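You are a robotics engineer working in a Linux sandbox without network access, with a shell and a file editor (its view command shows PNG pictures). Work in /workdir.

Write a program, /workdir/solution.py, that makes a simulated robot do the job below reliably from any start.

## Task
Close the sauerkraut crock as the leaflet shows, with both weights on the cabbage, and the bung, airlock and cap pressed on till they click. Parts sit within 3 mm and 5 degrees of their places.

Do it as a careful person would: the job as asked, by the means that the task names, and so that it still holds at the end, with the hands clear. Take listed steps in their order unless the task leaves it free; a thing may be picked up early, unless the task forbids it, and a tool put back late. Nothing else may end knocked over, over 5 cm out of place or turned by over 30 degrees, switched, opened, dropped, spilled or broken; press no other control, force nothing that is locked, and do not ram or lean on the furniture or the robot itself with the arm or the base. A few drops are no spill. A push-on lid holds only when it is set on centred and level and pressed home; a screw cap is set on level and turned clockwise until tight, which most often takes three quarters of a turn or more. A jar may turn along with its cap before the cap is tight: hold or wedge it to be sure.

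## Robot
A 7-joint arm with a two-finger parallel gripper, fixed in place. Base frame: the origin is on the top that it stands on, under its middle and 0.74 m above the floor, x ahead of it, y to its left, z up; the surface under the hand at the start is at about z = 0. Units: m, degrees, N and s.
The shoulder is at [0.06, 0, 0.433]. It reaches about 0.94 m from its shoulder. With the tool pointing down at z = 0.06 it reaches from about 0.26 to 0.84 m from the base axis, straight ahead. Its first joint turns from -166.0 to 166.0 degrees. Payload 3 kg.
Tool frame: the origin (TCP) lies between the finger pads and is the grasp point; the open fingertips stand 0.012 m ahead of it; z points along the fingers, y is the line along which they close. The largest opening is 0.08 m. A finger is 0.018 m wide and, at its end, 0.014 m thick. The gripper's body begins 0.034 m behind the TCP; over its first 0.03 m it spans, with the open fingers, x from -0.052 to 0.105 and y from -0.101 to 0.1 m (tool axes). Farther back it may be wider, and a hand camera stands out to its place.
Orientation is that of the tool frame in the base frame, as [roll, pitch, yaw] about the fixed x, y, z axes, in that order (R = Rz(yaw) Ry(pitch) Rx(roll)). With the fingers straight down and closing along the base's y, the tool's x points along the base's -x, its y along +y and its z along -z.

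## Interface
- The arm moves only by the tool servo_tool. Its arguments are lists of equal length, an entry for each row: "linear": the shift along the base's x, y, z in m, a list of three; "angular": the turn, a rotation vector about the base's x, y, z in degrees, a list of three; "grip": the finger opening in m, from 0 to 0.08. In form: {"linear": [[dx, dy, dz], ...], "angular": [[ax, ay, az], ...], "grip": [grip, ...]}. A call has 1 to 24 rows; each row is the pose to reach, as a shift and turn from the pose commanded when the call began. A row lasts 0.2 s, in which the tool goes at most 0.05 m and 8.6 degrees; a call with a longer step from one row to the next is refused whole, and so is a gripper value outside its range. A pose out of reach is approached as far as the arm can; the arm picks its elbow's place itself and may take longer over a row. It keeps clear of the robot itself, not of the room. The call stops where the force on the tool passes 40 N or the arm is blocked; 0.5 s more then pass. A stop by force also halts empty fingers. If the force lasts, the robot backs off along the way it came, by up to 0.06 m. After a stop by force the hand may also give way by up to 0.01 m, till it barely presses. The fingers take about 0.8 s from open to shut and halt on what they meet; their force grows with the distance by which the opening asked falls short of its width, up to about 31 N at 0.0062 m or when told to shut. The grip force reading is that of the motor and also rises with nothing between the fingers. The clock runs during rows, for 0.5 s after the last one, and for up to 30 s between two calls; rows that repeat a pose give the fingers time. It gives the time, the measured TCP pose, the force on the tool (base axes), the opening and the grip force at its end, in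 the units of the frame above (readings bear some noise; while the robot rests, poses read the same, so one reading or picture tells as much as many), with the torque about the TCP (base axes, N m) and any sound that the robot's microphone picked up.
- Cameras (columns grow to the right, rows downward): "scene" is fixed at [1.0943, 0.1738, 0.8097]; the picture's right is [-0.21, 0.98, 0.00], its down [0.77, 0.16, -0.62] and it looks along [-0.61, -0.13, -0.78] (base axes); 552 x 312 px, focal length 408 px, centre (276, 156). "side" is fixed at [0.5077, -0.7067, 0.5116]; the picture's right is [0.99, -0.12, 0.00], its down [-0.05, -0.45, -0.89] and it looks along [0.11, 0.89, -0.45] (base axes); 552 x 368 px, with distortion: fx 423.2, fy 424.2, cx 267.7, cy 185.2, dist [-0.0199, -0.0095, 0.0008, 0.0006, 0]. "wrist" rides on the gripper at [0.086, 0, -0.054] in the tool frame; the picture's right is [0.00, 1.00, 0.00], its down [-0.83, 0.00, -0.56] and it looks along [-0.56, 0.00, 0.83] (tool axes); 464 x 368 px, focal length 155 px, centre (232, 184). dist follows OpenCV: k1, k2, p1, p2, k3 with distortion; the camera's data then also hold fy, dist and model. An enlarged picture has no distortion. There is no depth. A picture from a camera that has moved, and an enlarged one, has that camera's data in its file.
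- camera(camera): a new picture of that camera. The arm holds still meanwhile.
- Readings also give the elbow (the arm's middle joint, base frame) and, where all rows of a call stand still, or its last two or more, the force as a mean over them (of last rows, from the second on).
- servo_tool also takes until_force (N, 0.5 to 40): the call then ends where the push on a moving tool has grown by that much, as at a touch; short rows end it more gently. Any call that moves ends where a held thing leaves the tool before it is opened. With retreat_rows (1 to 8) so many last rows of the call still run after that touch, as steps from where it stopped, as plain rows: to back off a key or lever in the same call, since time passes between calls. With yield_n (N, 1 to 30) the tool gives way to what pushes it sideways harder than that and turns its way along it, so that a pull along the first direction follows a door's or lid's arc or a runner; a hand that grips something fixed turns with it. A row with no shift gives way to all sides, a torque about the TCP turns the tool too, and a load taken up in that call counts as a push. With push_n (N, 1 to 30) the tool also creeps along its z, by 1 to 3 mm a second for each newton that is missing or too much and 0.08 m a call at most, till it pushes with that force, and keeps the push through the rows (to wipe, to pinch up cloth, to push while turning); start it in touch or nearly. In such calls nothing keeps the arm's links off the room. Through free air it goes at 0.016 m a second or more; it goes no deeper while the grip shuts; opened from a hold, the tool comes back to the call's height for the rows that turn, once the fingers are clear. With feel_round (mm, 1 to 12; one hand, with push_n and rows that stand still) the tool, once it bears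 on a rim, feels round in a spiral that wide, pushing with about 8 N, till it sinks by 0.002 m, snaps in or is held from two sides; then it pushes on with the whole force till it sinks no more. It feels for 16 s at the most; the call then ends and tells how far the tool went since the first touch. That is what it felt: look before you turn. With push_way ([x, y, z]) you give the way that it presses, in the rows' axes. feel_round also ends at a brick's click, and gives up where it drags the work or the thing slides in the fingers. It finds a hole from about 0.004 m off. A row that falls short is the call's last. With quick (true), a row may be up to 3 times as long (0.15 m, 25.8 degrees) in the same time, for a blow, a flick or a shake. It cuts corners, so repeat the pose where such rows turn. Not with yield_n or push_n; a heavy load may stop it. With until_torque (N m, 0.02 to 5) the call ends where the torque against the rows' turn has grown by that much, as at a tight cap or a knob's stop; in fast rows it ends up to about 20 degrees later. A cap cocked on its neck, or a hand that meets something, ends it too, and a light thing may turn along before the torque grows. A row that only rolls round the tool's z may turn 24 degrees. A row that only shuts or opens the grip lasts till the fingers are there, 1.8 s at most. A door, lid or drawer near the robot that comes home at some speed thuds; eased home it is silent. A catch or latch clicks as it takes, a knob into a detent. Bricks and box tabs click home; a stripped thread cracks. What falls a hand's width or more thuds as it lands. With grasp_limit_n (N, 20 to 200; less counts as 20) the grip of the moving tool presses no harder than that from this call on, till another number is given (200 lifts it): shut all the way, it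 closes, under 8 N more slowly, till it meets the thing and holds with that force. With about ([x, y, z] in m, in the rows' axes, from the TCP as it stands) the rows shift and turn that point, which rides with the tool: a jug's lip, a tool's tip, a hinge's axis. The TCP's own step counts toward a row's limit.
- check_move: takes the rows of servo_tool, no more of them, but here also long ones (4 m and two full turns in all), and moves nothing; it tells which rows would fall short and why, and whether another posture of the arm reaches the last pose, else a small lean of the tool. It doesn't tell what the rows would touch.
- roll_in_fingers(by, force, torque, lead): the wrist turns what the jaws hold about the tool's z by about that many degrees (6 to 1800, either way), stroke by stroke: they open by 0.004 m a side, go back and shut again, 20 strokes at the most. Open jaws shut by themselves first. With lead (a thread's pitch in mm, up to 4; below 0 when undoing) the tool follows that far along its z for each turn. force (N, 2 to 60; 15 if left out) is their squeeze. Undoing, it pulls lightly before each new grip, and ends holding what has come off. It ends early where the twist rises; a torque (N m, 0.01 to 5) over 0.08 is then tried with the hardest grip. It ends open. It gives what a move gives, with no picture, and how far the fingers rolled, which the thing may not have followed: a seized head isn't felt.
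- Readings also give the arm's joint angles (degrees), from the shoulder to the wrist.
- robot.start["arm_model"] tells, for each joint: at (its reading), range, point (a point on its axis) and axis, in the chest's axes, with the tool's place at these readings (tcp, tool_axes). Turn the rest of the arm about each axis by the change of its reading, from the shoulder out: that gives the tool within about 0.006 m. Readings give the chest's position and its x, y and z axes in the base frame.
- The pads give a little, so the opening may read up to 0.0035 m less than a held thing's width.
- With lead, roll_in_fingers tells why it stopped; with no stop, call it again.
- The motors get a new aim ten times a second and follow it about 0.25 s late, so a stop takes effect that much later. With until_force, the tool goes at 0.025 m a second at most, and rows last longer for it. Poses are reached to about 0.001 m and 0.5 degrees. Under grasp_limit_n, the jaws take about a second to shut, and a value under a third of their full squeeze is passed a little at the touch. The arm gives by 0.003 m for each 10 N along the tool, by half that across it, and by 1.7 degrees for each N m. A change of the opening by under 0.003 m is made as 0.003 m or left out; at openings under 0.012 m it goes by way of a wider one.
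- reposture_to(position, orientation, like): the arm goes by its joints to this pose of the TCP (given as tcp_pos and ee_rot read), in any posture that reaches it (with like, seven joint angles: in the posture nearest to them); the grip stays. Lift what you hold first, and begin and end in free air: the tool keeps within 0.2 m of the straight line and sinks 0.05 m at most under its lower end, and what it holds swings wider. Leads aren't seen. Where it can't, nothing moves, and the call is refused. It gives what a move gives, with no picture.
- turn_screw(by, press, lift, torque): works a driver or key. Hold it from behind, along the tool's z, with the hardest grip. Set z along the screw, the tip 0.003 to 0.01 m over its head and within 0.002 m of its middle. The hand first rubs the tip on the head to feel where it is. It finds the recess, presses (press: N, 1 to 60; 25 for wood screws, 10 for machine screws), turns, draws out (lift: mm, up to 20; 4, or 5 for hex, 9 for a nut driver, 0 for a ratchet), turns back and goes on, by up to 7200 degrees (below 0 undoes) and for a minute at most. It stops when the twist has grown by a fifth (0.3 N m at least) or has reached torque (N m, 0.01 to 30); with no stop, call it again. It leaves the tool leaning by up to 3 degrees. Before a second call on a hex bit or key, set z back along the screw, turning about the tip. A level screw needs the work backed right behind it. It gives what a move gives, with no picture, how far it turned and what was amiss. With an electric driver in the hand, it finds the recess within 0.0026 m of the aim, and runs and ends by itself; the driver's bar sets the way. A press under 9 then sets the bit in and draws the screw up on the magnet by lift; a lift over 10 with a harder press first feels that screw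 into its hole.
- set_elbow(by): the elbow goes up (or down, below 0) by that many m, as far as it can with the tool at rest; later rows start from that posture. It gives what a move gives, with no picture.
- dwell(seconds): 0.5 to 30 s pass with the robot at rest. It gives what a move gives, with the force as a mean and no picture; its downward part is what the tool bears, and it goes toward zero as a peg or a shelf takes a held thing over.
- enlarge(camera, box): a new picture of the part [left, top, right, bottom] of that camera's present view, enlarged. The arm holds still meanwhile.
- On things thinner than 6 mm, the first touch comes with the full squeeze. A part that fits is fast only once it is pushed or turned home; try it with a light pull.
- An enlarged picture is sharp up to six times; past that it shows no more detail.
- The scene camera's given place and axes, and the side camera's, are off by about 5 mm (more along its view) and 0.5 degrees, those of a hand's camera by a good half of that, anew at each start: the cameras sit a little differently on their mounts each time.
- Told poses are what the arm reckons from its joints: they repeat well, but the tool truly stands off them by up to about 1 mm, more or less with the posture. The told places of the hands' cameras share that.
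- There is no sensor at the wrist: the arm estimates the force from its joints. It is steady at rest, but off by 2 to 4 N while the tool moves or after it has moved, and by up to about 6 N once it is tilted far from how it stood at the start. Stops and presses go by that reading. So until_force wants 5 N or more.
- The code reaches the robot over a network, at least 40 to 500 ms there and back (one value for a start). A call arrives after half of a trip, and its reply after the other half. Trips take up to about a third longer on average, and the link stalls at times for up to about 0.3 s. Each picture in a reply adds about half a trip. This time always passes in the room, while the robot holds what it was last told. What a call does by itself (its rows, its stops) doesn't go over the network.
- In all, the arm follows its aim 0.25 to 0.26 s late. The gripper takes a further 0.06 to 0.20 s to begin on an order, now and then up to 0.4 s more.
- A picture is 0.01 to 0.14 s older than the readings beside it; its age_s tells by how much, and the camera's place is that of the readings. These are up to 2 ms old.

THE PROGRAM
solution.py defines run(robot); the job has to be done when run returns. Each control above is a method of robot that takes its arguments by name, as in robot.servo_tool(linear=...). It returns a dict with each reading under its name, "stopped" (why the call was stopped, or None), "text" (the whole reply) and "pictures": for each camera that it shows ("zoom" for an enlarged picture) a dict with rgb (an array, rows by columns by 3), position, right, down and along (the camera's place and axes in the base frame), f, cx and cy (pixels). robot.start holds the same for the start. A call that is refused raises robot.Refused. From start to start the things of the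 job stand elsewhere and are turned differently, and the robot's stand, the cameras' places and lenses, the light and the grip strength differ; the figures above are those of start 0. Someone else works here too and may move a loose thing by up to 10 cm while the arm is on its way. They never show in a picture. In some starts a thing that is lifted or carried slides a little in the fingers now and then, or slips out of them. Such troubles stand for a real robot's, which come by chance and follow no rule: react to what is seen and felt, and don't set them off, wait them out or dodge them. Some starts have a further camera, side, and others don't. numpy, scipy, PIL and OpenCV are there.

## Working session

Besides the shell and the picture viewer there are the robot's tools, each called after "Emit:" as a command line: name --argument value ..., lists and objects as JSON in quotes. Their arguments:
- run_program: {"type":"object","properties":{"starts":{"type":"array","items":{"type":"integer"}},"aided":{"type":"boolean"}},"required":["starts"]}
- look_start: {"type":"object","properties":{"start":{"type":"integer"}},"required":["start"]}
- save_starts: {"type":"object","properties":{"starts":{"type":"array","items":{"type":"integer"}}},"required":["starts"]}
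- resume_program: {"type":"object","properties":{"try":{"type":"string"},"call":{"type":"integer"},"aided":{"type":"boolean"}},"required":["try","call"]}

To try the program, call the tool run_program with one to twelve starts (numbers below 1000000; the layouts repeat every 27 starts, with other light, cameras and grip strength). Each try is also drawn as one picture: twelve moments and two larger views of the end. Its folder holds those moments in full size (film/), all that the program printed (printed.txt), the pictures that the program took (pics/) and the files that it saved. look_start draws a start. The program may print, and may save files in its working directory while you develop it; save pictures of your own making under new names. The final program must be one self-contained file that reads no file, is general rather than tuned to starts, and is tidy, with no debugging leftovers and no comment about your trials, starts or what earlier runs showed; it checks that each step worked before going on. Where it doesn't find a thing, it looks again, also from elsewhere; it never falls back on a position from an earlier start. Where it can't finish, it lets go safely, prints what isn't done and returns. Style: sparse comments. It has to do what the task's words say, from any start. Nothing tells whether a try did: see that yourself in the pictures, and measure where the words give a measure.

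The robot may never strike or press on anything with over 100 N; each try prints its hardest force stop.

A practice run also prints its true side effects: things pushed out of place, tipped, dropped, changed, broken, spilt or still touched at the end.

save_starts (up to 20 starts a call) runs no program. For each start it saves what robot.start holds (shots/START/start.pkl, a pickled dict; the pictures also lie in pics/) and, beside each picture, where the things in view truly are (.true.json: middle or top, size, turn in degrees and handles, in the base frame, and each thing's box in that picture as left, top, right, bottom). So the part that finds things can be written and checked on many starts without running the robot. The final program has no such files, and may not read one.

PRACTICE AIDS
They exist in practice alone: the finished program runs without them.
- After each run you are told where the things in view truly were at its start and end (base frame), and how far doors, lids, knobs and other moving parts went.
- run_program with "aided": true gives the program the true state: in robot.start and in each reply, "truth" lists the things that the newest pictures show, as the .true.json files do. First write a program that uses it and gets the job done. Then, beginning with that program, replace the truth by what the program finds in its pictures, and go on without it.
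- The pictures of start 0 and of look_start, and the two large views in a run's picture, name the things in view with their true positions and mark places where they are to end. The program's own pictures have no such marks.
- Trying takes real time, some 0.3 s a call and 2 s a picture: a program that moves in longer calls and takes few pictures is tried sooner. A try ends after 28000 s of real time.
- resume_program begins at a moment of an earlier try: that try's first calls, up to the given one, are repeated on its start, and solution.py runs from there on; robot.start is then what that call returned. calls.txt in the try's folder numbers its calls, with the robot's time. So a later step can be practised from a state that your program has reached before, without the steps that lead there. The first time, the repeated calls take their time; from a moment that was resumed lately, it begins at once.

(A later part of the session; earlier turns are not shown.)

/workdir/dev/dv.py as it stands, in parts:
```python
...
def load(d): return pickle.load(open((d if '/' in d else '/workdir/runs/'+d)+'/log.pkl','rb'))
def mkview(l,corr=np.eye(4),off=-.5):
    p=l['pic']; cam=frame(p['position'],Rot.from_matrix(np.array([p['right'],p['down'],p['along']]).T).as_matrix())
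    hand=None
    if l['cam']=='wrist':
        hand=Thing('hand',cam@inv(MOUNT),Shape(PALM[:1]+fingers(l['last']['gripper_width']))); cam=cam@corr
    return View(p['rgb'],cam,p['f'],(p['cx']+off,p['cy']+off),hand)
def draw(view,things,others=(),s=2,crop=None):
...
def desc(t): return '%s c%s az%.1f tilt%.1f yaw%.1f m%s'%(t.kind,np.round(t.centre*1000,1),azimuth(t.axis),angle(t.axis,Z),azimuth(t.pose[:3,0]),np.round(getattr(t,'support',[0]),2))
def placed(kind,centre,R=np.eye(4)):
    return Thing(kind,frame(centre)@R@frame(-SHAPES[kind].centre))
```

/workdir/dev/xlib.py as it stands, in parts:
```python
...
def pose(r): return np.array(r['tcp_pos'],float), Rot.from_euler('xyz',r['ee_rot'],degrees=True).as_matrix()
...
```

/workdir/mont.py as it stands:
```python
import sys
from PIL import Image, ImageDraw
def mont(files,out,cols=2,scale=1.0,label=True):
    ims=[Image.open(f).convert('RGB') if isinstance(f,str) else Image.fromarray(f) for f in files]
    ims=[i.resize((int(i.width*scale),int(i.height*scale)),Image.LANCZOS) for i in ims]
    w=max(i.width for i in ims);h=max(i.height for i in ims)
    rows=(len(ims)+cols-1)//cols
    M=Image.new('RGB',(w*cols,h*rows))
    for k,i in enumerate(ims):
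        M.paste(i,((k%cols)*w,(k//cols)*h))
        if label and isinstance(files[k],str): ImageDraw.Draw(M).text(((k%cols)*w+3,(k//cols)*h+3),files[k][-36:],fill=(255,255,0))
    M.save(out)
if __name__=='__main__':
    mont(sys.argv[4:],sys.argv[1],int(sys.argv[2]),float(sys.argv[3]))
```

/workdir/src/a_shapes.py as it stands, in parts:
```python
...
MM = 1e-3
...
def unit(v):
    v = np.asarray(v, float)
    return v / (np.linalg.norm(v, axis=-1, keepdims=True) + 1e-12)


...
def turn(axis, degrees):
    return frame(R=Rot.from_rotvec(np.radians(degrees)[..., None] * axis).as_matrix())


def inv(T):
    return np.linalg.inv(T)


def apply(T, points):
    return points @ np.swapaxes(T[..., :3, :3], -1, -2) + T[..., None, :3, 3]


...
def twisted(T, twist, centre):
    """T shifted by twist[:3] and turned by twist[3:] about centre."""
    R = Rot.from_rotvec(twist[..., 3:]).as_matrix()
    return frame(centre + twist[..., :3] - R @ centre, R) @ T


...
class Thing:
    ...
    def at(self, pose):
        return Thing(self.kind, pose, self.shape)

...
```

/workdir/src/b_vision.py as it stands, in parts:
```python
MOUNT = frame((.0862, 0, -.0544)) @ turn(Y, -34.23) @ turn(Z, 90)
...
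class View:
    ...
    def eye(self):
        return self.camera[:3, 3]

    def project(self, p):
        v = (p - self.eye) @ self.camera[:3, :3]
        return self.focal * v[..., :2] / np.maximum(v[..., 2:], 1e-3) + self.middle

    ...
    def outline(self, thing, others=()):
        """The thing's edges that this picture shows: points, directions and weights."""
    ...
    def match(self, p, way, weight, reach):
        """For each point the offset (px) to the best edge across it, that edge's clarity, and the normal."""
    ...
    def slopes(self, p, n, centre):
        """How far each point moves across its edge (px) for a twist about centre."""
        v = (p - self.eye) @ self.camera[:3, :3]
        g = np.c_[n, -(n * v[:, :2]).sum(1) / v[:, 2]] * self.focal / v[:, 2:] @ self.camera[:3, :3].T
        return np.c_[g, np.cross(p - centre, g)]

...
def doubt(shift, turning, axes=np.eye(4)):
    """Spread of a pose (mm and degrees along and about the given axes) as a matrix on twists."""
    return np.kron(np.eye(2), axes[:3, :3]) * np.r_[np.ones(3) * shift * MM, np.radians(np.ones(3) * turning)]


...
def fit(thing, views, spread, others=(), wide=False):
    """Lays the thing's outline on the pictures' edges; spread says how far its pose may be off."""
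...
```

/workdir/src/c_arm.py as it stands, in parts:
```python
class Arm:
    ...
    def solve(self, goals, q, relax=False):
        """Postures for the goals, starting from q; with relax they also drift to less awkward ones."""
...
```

View /workdir/pics/m.png

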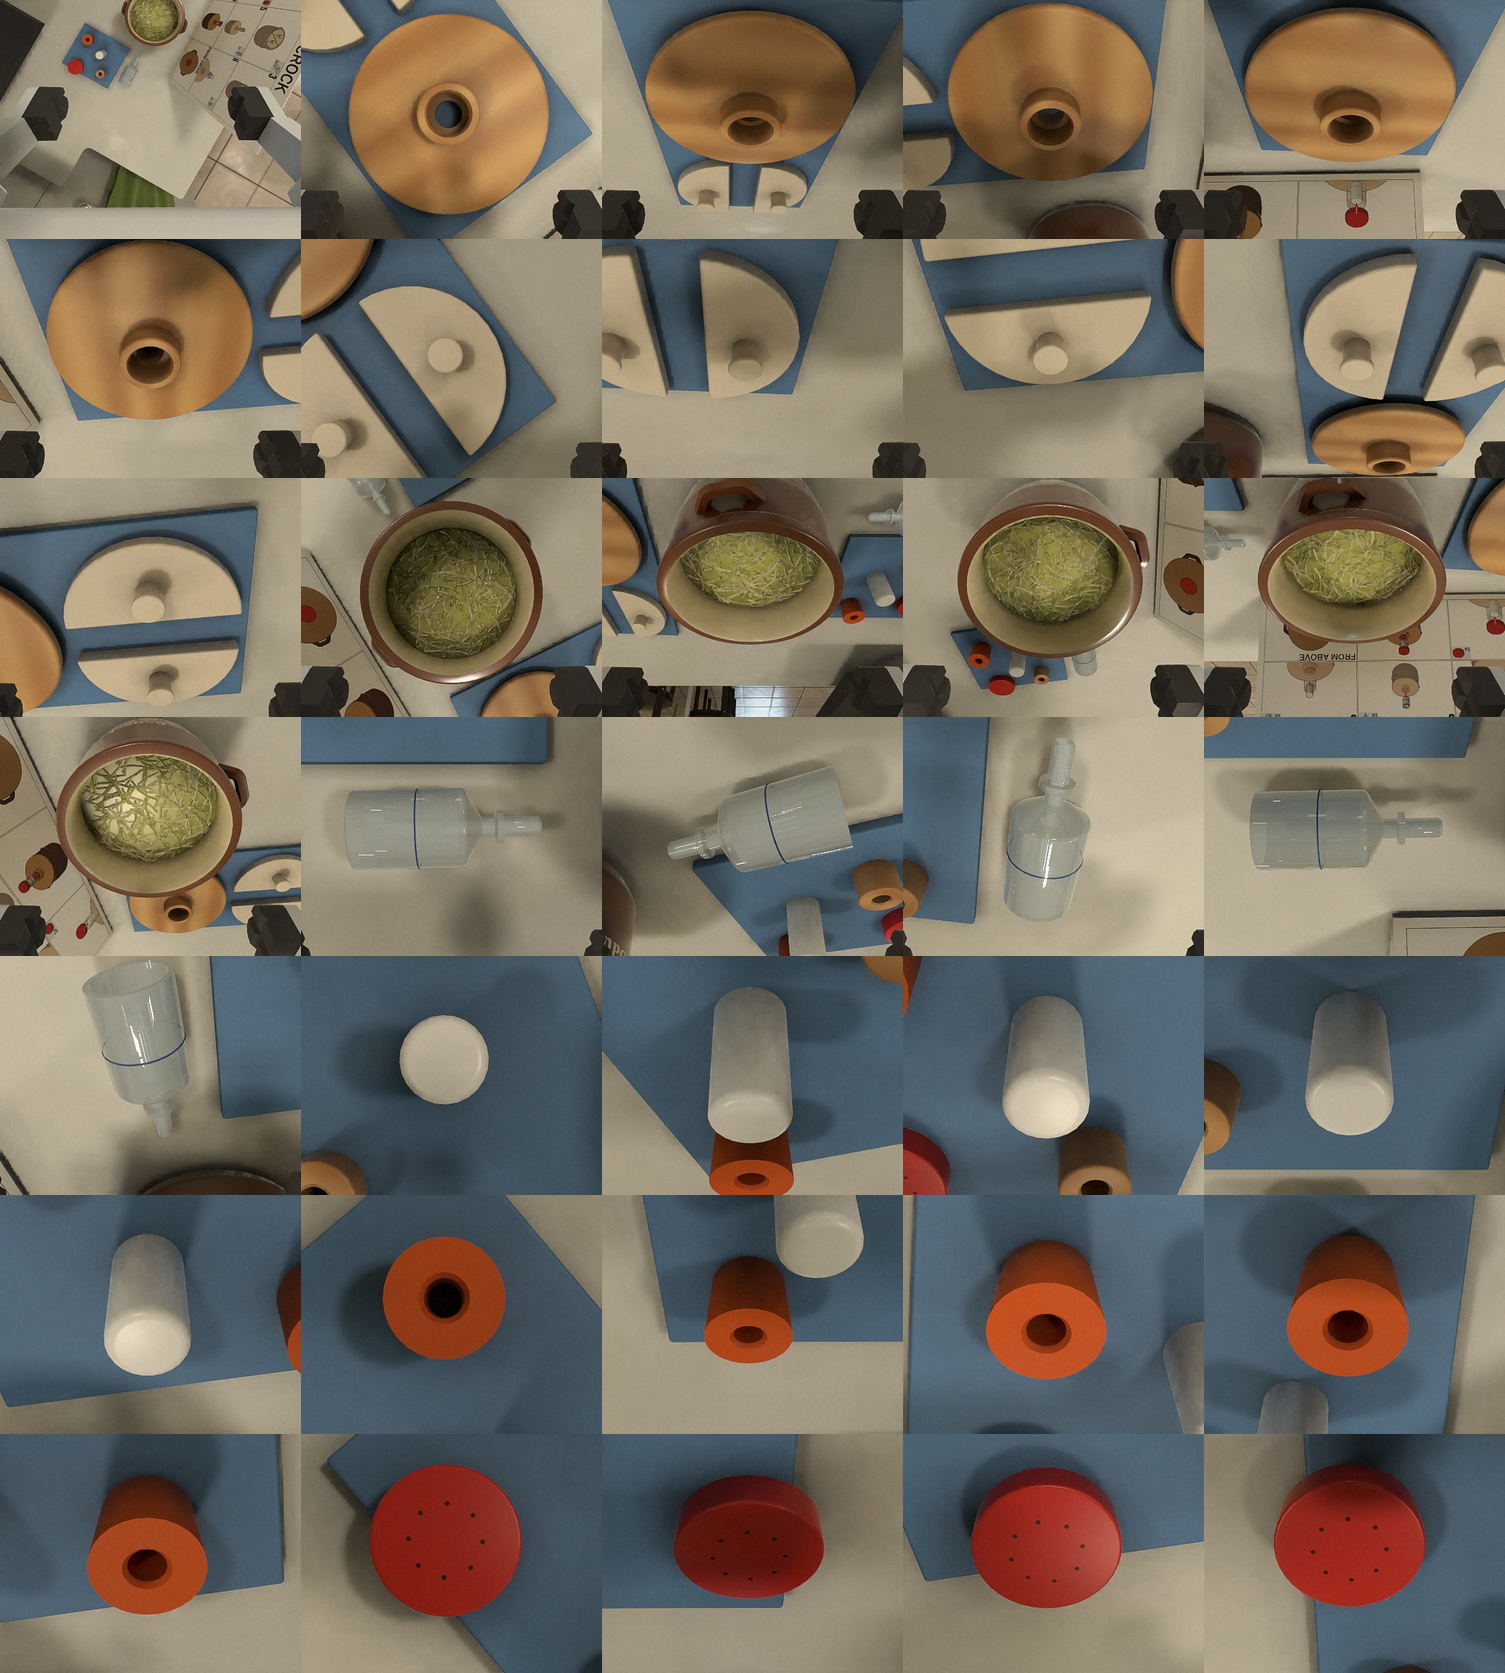

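```bash
cd /workdir && cat > dev/bundle.py <<'E'
from dv import *
from scipy.optimize import least_squares
def init(k,t,views):
    c=np.array(t['centre']); best=None
    cands=[placed(k,c,turn(Z,t['yaw']))] if t['tilt']<45 else [placed(k,c,turn(Z,t['yaw']+s)@turn(Y,90)) for s in (90,-90)]
    if k=='weight': cands+=[placed(k,c,turn(Z,t['yaw']+180))]
    for th in cands:
        f=fit(th,views[:1],doubt(4,2),wide=True)
        if best is None or f.merit>best.merit: best=f
    return best
def bundle(run,off=-.5,show=True):
    L=load(run); T=L[-1]['truth']; obs=[]; things={}
    for k in ('cover','weight','crock','airlock','bell','bung','cap'):
        V=[mkview(l,off=off) for l in L if l['tag']==k]
        things[k]=init(k,T[k],V); obs+=[(k,v,v.camera.copy()) for v in V]
    names=list(things); lens=np.zeros(6); per=np.zeros((len(obs),6))
    # first: separate fits per view
    fits=[fit(things[k],[v],doubt(4,1.5),wide=True) for k,v,c in obs]
    def cam(i,lens,per):
        tool=obs[i][2]@inv(MOUNT)
        return twisted(tool,per[i],tool[:3,3])@twisted(np.eye(4),lens,MOUNT[:3,3])@MOUNT
    for it,reach in enumerate((1.5,2,2,1.5,1)):
        D=[]
        for i,(k,v,c) in enumerate(obs):
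            th=things[k]
            if it==0: th=fits[i]
            else: v.camera=cam(i,lens,per)
            p,way,w=v.outline(th); o,cl,n=v.match(p,way,w,reach)
            D.append((apply(inv(th.pose),p),v.project(p)+o[:,None]*n,n,np.sqrt(cl*np.abs(w)),way@th.pose[:3,:3]))
        base={k:things[k] for k in names}
        def un(x): return x[:6],{k:base[k].at(twisted(base[k].pose,x[6+6*j:12+6*j],base[k].centre)) for j,k in enumerate(names)},x[6+6*len(names):].reshape(-1,6)
        def res(x,raw=False):
            l,th,pe=un(x); r=[]
            for i,(k,v,c) in enumerate(obs):
                v.camera=cam(i,l,pe); p,u,n,w,_=D[i]
                r.append(((u-v.project(apply(th[k].pose,p)))*n).sum(1)*(1 if raw else w*.4))
            if raw: return r
            pri=[x[6:6+6*len(names)]*10,(pe/np.r_[[.4*MM]*3,[np.radians(.08)]*3]).ravel(),l/np.r_[[3*MM]*3,[np.radians(.4)]*3]]
            return np.concatenate([np.sign(a)*np.sqrt(2*.16*(np.sqrt(1+a**2/.16)-1)) for a in r]+pri)
        s=least_squares(res,np.r_[lens,np.zeros(6*len(names)),per.ravel()],x_scale=1e-3,max_nfev=5)
        lens,things,per=un(s.x)
    R=res(s.x,True); sc=np.r_[[1e3]*3,[180/np.pi]*3]
    if show:
        print(run,'cost',s.cost,'lens',lens*sc,'per std',per.std(0)*sc)
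        for k in names: print(desc(things[k]),np.array(T[k]['centre'])*1000)
    feats={}
    for i,(k,v,c) in enumerate(obs):
        p,u,n,w,way=D[i]; th=things[k]; g=v.slopes(apply(th.pose,p),n,th.centre)[:,:3]@th.pose[:3,:3]
        for pp,gg,rr,ww,wy in zip(p,g,R[i],w,way):
            r=np.hypot(*pp[:2]); out=unit(pp*(1,1,0))
            if k=='weight' and r>.011: out=np.cross(wy,Z); r=-np.round(np.hypot(pp[0]+.028,pp[1]),3) if abs(wy[0])>1e-3 and abs(pp[0]+.026)>.0013 else -0.001
            key=(k,round(r*1000,1),round(pp[2]*1000,1)) if abs(wy[2])<.01 else (k,'side',round(pp[2]*100))
            if k=='crock' and r>.0765: key=(k,'ear',0)
            feats.setdefault(key,[]).append((gg@out*MM,gg[2]*MM,rr,ww))
    return lens,things,obs,feats
if __name__=='__main__':
    F={}
    for run in ('007_start6','007_start3'):
        lens,things,obs,feats=bundle(run,float(sys.argv[1]))
        pickle.dump(lens,open(f'dev/lens_{run}.pkl','wb'))
        for k,v in feats.items(): F.setdefault(k,[]).extend(v)
        mont([draw(v,[things[k]],crop=380) for k,v,c in obs[:15]],f'pics/b_{run}_a.png',5)
        mont([draw(v,[things[k]],crop=380) for k,v,c in obs[15:]],f'pics/b_{run}_b.png',5)
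    for k in sorted(F,key=str):
        A=np.array(F[k]); 
        if len(A)<25: continue
        w=A[:,3]**2; x=np.zeros(2)
        for _ in range(5):
            ww=w/(1+((A[:,2]-A[:,:2]@x)/.5)**2); x=np.linalg.solve(A[:,:2].T@(ww[:,None]*A[:,:2])+np.eye(2)*.5,A[:,:2].T@(ww*A[:,2]))
        print(k,len(A),'w%.2f'%w.mean(),'dr,dz',x,'mad %.2f'%np.median(np.abs(A[:,2]-A[:,:2]@x)))
E
cd dev && time python3 bundle.py -0.5
```

```text
007_start6 cost 212.18396160186455 lens [-5.59  0.73  1.73 -0.25 -0.08 -0.04] per std [0.21 0.18 0.14 0.01 0.02 0.01]
cover c[385.2 581.6  23.1] az114.1 tilt0.1 yaw-80.9 m[0] [386. 582.  25.]
weight c[234.5 545.   23.3] az-87.7 tilt0.2 yaw-93.9 m[0] [235. 546.  24.]
crock c[394.3 380.   57.9] az-96.9 tilt0.3 yaw13.9 m[0] [395. 380.  58.]
airlock c[413.2 213.6  19.5] az-88.5 tilt90.0 yaw-177.8 m[0] [414. 214.  19.]
bell c[313.  211.3  29.5] az4.8 tilt0.6 yaw56.8 m[0] [314. 211.  29.]
bung c[259.3 229.7  23.1] az174.9 tilt0.2 yaw-91.6 m[0] [260. 230.  22.]
cap c[264.3 137.8  13.5] az83.8 tilt0.1 yaw-41.7 m[0] [265. 138.  14.]Traceback (most recent call last):
  File "/workdir/dev/bundle.py", line 60, in <module>
    pickle.dump(lens,open(f'dev/lens_{run}.pkl','wb'))
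                     ~~~~^^^^^^^^^^^^^^^^^^^^^^^^^^^^
FileNotFoundError: [Errno 2] No such file or directory: 'dev/lens_007_start6.pkl'

real	0m38.349s
user	0m42.429s
sys	0m1.225s
```

```bash
cd /workdir && sed -i "s#f'dev/lens#f'/workdir/dev/lens#; s#f'pics/b_#f'/workdir/pics/b_#g" dev/bundle.py && export OMP_NUM_THREADS=1 && (python3 dev/bundle.py 0 | grep cost) & cd /workdir; export OMP_NUM_THREADS=1; sleep 20; time python3 dev/bundle.py -0.5; wait
```

```text
007_start6 cost 213.4285531133932 lens [-5.56  0.67  1.75 -0.29 -0.14 -0.11] per std [0.21 0.18 0.13 0.02 0.02 0.01]
007_start3 cost 209.3644676100524 lens [-0.78  2.46  2.64 -0.08  0.08  0.04] per std [0.19 0.2  0.13 0.02 0.01 0.01]
007_start6 cost 212.15788362529423 lens [-5.59  0.73  1.73 -0.25 -0.08 -0.04] per std [0.21 0.18 0.14 0.01 0.02 0.01]
cover c[385.2 581.6  23.1] az114.3 tilt0.1 yaw-80.9 m[0] [386. 582.  25.]
weight c[234.5 545.   23.3] az-87.7 tilt0.2 yaw-93.9 m[0] [235. 546.  24.]
crock c[394.3 380.   57.9] az-96.9 tilt0.3 yaw13.9 m[0] [395. 380.  58.]
airlock c[413.2 213.6  19.5] az-88.5 tilt90.0 yaw-177.8 m[0] [414. 214.  19.]
bell c[313.  211.3  29.5] az4.7 tilt0.6 yaw56.8 m[0] [314. 211.  29.]
bung c[259.3 229.7  23.1] az174.9 tilt0.2 yaw-91.6 m[0] [260. 230.  22.]
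cap c[264.3 137.8  13.5] az77.7 tilt0.1 yaw-41.7 m[0] [265. 138.  14.]
007_start3 cost 209.89047268678829 lens [-0.82  2.6   2.62 -0.04  0.15  0.14] per std [0.19 0.2  0.13 0.02 0.01 0.01]
cover c[290.7  -9.   23.7] az-179.1 tilt0.3 yaw46.9 m[0] [291.  -8.  25.]
weight c[427.8 -80.8  23.8] az100.1 tilt0.1 yaw45.2 m[0] [429. -80.  24.]
crock c[484.2  72.3  58. ] az-66.6 tilt0.3 yaw-33.5 m[0] [485.  73.  58.]
airlock c[535.1 148.3  19.2] az140.7 tilt90.1 yaw33.1 m[0] [536. 149.  19.]
bell c[542.8 275.7  12.1] az124.7 tilt89.9 yaw109.2 m[0] [543. 277.  11.]
bung c[642.8 162.   22.4] az120.7 tilt0.2 yaw44.9 m[0] [643. 163.  22.]
cap c[678.9 231.7  13.1] az92.0 tilt0.3 yaw174.0 m[0] [679. 233.  14.]
('airlock', 'side', 0) 40 w0.61 dr,dz [ 0.26 -0.01] mad 1.09
('airlock', 'side', 1) 100 w0.61 dr,dz [ 0.36 -0.03] mad 1.17
('airlock', 'side', 2) 80 w0.30 dr,dz [ 0.1 -0. ] mad 1.19
('airlock', 'side', 3) 148 w0.59 dr,dz [0.32 0.56] mad 0.79
('airlock', 'side', 4) 112 w0.74 dr,dz [-0.03  0.13] mad 0.52
('airlock', 'side', 5) 102 w0.83 dr,dz [0.   0.04] mad 0.48
('airlock', 'side', 6) 99 w0.84 dr,dz [ 0.01 -0.  ] mad 0.49
('airlock', 'side', 7) 95 w0.86 dr,dz [ 0.01 -0.  ] mad 0.26
('airlock', 'side', 8) 103 w0.83 dr,dz [-0.   -0.02] mad 0.27
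('airlock', 'side', 9) 25 w0.73 dr,dz [ 0.03 -0.  ] mad 0.33
('airlock', np.float64(17.0), np.float64(88.0)) 282 w0.24 dr,dz [-0.44  0.06] mad 0.48
('airlock', np.float64(19.0), np.float64(36.0)) 98 w0.67 dr,dz [-0.49 -0.14] mad 0.49
('airlock', np.float64(19.0), np.float64(58.0)) 480 w0.71 dr,dz [ 0.03 -0.06] mad 0.30
('airlock', np.float64(19.0), np.float64(88.0)) 296 w0.68 dr,dz [-0.01  0.04] mad 0.26
('airlock', np.float64(3.0), np.float64(-0.0)) 168 w0.35 dr,dz [ 0.39 -0.26] mad 0.61
('airlock', np.float64(3.0), np.float64(28.0)) 53 w0.03 dr,dz [-0.14  0.07] mad 1.39
('airlock', np.float64(4.0), np.float64(0.5)) 72 w0.75 dr,dz [ 0.   -0.52] mad 0.35
('airlock', np.float64(8.0), np.float64(18.0)) 117 w0.51 dr,dz [ 0.01 -0.15] mad 0.38
('airlock', np.float64(8.0), np.float64(20.0)) 123 w0.35 dr,dz [0.03 0.17] mad 1.15
('bell', 'side', 0) 54 w0.61 dr,dz [0.05 0.  ] mad 0.61
('bell', 'side', 1) 90 w0.63 dr,dz [0.05 0.  ] mad 0.62
('bell', 'side', 2) 90 w0.61 dr,dz [0.04 0.  ] mad 0.36
('bell', 'side', 3) 90 w0.63 dr,dz [ 0.01 -0.  ] mad 0.51
('bell', 'side', 4) 36 w0.66 dr,dz [-0.01 -0.  ] mad 0.73
('bell', np.float64(10.3), np.float64(41.3)) 192 w0.33 dr,dz [-0.04  0.05] mad 1.18
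('bell', np.float64(11.0), np.float64(0.0)) 117 w0.67 dr,dz [ 0.01 -0.06] mad 0.60
('bell', np.float64(11.0), np.float64(39.5)) 50 w0.68 dr,dz [0.01 0.07] mad 0.82
('bell', np.float64(9.5), np.float64(0.0)) 94 w0.40 dr,dz [-0.14  0.01] mad 0.83
('bung', 'side', 0) 32 w0.97 dr,dz [0.12 0.01] mad 0.21
('bung', 'side', 1) 80 w0.98 dr,dz [0.1  0.02] mad 0.11
('bung', 'side', 2) 80 w0.99 dr,dz [ 0.06 -0.02] mad 0.14
('bung', np.float64(13.6), np.float64(1.2)) 109 w0.96 dr,dz [0.1  0.61] mad 0.19
('bung', np.float64(15.5), np.float64(28.0)) 380 w0.95 dr,dz [ 0.07 -0.08] mad 0.16
('bung', np.float64(4.8), np.float64(0.0)) 48 w0.66 dr,dz [0.45 0.02] mad 0.38
('bung', np.float64(4.8), np.float64(26.0)) 78 w0.99 dr,dz [0.38 0.5 ] mad 0.21
('bung', np.float64(6.5), np.float64(28.0)) 240 w0.56 dr,dz [0.02 0.04] mad 0.21
('cap', 'side', 0) 41 w0.95 dr,dz [-0.07  0.02] mad 0.28
('cap', 'side', 1) 39 w0.99 dr,dz [-0.11 -0.01] mad 0.18
('cap', np.float64(22.7), np.float64(10.7)) 560 w0.70 dr,dz [ 0.12 -0.16] mad 0.27
('cap', np.float64(23.0), np.float64(0.0)) 193 w0.97 dr,dz [-0.07  0.05] mad 0.18
('cap', np.float64(23.0), np.float64(10.0)) 190 w0.99 dr,dz [-0.13  0.3 ] mad 0.13
('cover', 'side', 1) 42 w0.98 dr,dz [ 0.31 -0.  ] mad 0.20
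('cover', 'side', 2) 56 w0.56 dr,dz [0.14 0.  ] mad 0.86
('cover', 'side', 3) 42 w0.60 dr,dz [ 0.13 -0.01] mad 0.37
('cover', np.float64(10.5), np.float64(0.0)) 82 w0.78 dr,dz [0.38 0.76] mad 0.36
('cover', np.float64(14.5), np.float64(30.5)) 89 w0.94 dr,dz [0.61 2.31] mad 0.36
('cover', np.float64(16.4), np.float64(33.0)) 360 w0.75 dr,dz [-0.12  1.27] mad 0.27
('cover', np.float64(21.5), np.float64(32.5)) 92 w0.35 dr,dz [0.21 0.72] mad 0.56
('cover', np.float64(21.5), np.float64(32.6)) 157 w0.37 dr,dz [0.19 0.83] mad 0.43
('cover', np.float64(21.6), np.float64(32.5)) 69 w0.36 dr,dz [0.09 0.68] mad 0.51
('cover', np.float64(21.6), np.float64(32.6)) 159 w0.38 dr,dz [0.12 0.67] mad 0.48
('cover', np.float64(22.0), np.float64(31.5)) 166 w0.79 dr,dz [ 0.07 -0.05] mad 0.44
('cover', np.float64(75.4), np.float64(16.4)) 354 w0.97 dr,dz [ 0.05 -0.97] mad 0.19
('cover', np.float64(76.0), np.float64(15.0)) 315 w0.99 dr,dz [ 0.19 -0.83] mad 0.19
('cover', np.float64(76.0), np.float64(8.0)) 191 w0.97 dr,dz [0.22 0.34] mad 0.15
('crock', 'ear', 0) 56 w0.22 dr,dz [0.09 0.17] mad 1.60
('crock', 'side', 0) 32 w0.12 dr,dz [ 0.21 -0.  ] mad 0.71
('crock', 'side', 1) 77 w0.37 dr,dz [-1.18  0.  ] mad 0.89
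('crock', 'side', 10) 80 w0.92 dr,dz [-0.14  0.  ] mad 0.81
('crock', 'side', 11) 64 w0.96 dr,dz [0.06 0.04] mad 0.37
('crock', 'side', 2) 73 w0.47 dr,dz [-0.79 -0.  ] mad 0.64
('crock', 'side', 3) 65 w0.57 dr,dz [-0.4   0.01] mad 0.46
('crock', 'side', 4) 65 w0.61 dr,dz [0.02 0.  ] mad 0.37
('crock', 'side', 5) 65 w0.53 dr,dz [ 0.15 -0.  ] mad 0.29
('crock', 'side', 6) 65 w0.53 dr,dz [0.15 0.  ] mad 0.30
('crock', 'side', 7) 67 w0.46 dr,dz [-0.04 -0.  ] mad 0.26
('crock', 'side', 8) 75 w0.42 dr,dz [-0.72 -0.01] mad 1.22
('crock', 'side', 9) 75 w0.65 dr,dz [-0.45 -0.01] mad 1.14
('crock', np.float64(68.0), np.float64(115.0)) 960 w0.96 dr,dz [ 0.17 -0.  ] mad 0.21
('crock', np.float64(75.4), np.float64(114.4)) 398 w0.95 dr,dz [ 0.04 -0.25] mad 0.21
('crock', np.float64(76.0), np.float64(0.0)) 115 w0.20 dr,dz [-0.41  0.07] mad 1.29
('crock', np.float64(76.0), np.float64(113.0)) 318 w0.96 dr,dz [ 0.15 -0.42] mad 0.27
('weight', 'side', 1) 32 w0.48 dr,dz [-0.8 -0. ] mad 0.70
('weight', 'side', 2) 80 w0.42 dr,dz [-0.69 -0.  ] mad 0.83
('weight', 'side', 3) 32 w0.74 dr,dz [-0.01 -0.  ] mad 0.75
('weight', -1.0, np.float64(1.0)) 93 w0.88 dr,dz [-0.13  0.52] mad 0.20
('weight', -1.0, np.float64(10.8)) 124 w0.98 dr,dz [-0.09 -0.01] mad 0.10
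('weight', -1.0, np.float64(11.6)) 160 w0.58 dr,dz [ 0.2  -0.43] mad 0.13
('weight', -1.0, np.float64(11.7)) 150 w0.56 dr,dz [ 0.19 -0.42] mad 0.13
('weight', np.float64(-62.0), np.float64(1.0)) 126 w0.94 dr,dz [-0.14  0.48] mad 0.29
('weight', np.float64(-62.0), np.float64(10.8)) 132 w0.99 dr,dz [-0.09  0.12] mad 0.19
('weight', np.float64(-62.0), np.float64(11.6)) 210 w0.58 dr,dz [ 0.13 -0.29] mad 0.29
('weight', np.float64(-62.0), np.float64(11.7)) 190 w0.60 dr,dz [ 0.14 -0.31] mad 0.29
('weight', np.float64(10.0), np.float64(11.0)) 95 w0.35 dr,dz [0.33 0.  ] mad 1.08
('weight', np.float64(10.0), np.float64(29.5)) 78 w0.86 dr,dz [0.2  0.09] mad 0.38
('weight', np.float64(9.5), np.float64(30.5)) 35 w0.35 dr,dz [ 0.76 -0.08] mad 0.30
('weight', np.float64(9.5), np.float64(30.6)) 90 w0.46 dr,dz [0.53 0.04] mad 0.50
('weight', np.float64(9.6), np.float64(30.6)) 105 w0.39 dr,dz [0.57 0.13] mad 0.61
real	1m17.728s
user	2m29.414s
sys	0m4.068s
```

```bash
cd /workdir && python3 - <<'E'
import sys; sys.path.insert(0,'dev')
from dv import *
L=load('007_start6'); M=load('007_start3')
mont([L[19]['pic']['rgb'],L[22]['pic']['rgb'],M[18]['pic']['rgb'],M[19]['pic']['rgb'],M[21]['pic']['rgb'],M[22]['pic']['rgb']],'pics/m.png',3,1.4)
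E
```

```text
(no output)
```

View /workdir/pics/m.png

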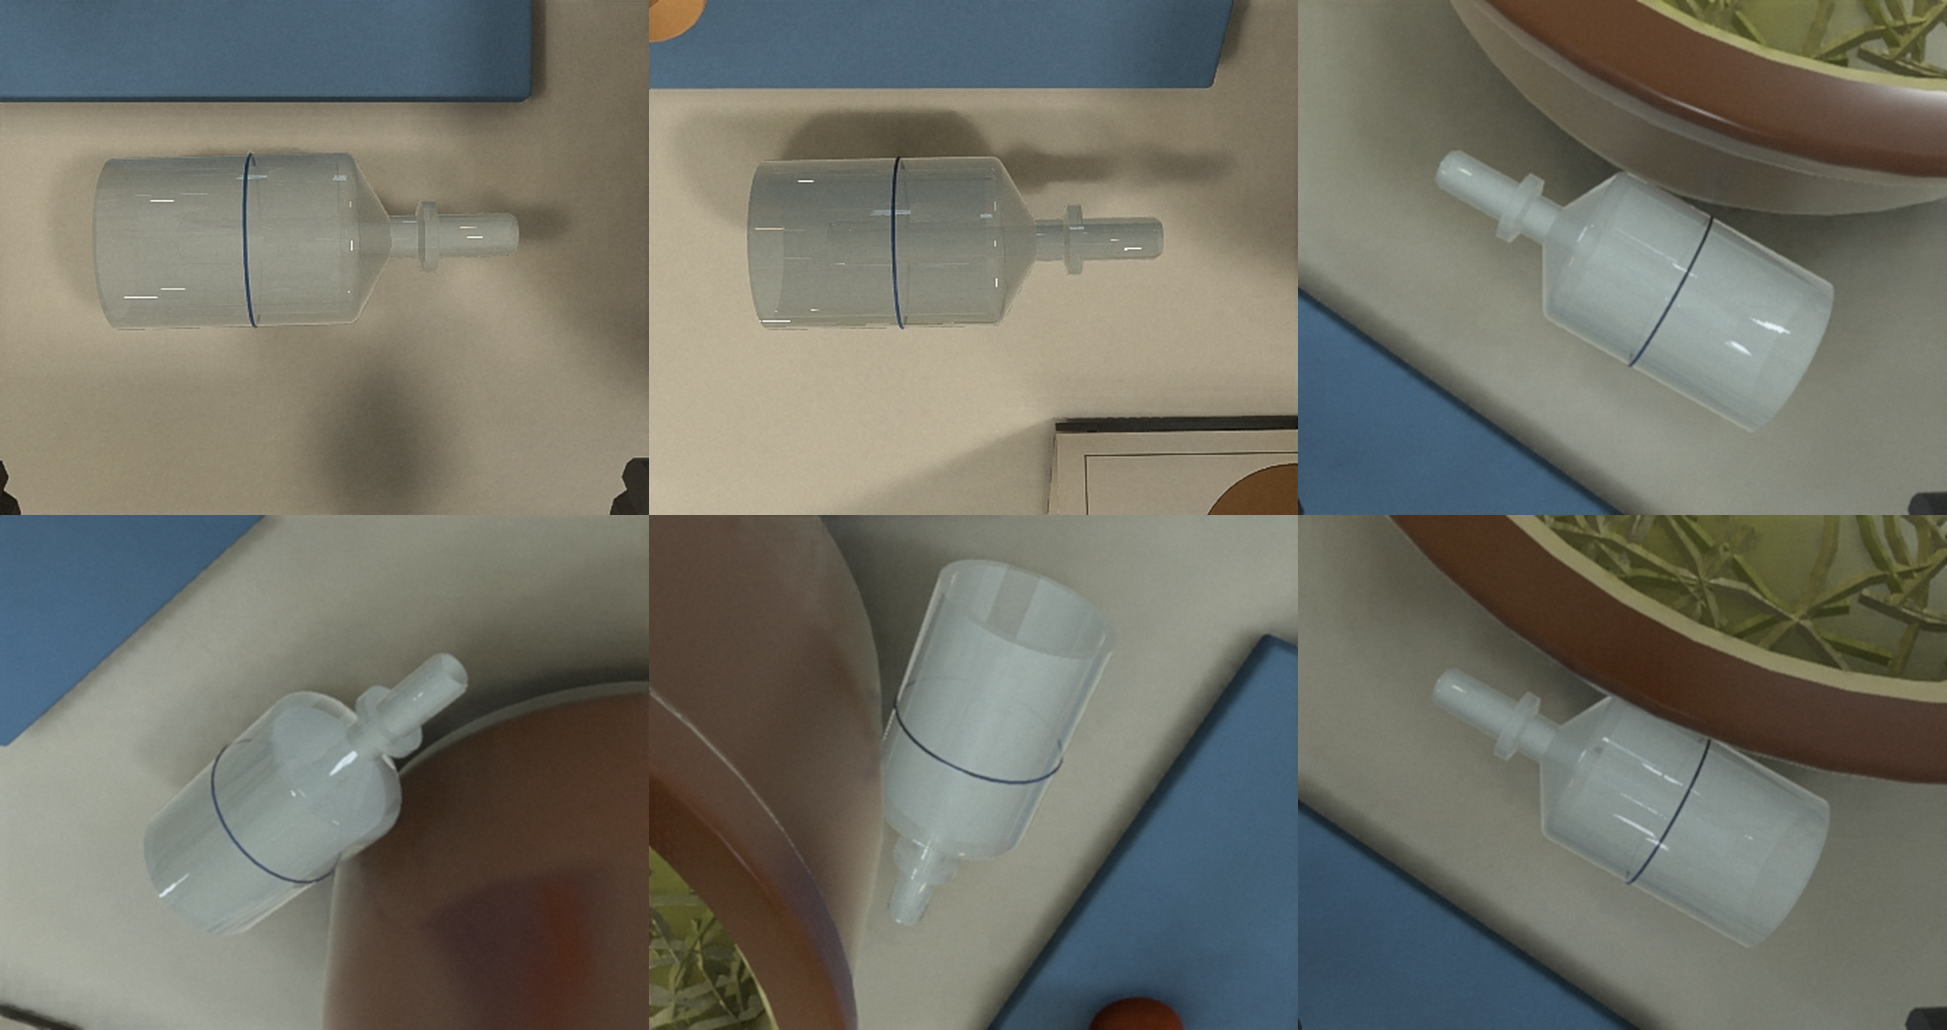

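View /workdir/pics/b_007_start3_b.png

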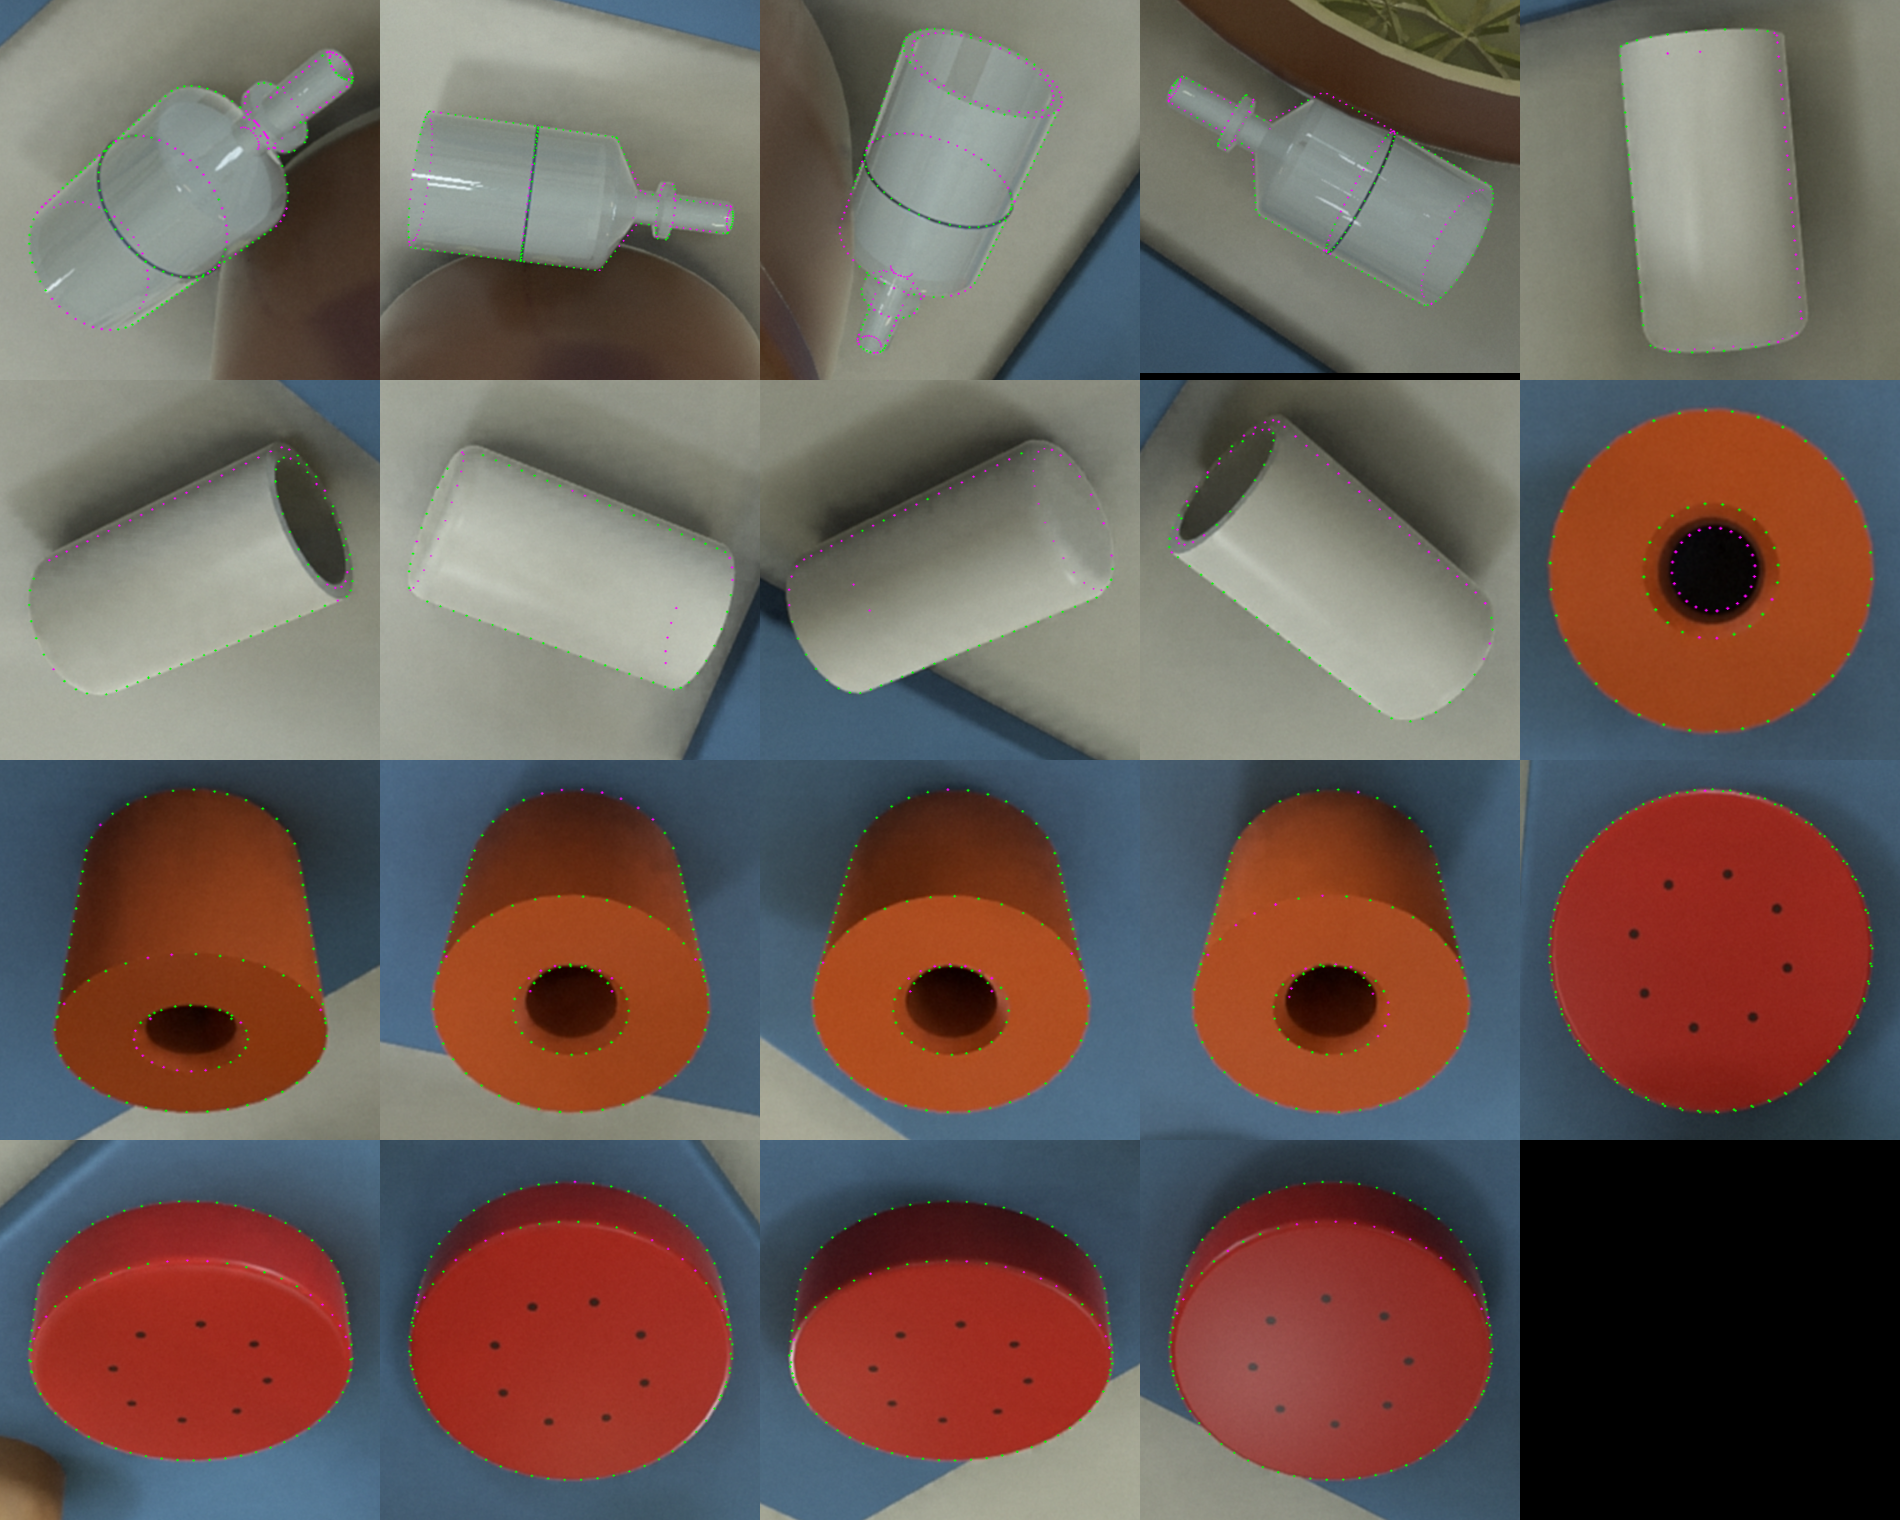

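```bash
cd /workdir && python3 - <<'E'
import sys; sys.path.insert(0,'dev')
from dv import *
L=load('007_start6'); M=load('007_start3')
mont([cv2.cvtColor(cv2.cvtColor(np.clip((l['pic']['rgb']/255.)**.6*255,0,255).astype(np.uint8),cv2.COLOR_RGB2BGR),cv2.COLOR_BGR2RGB) for l in (L[15],L[16],L[18],M[13],M[14],M[16])],'pics/m.png',3,1.3)
E
```

```text
(no output)
```

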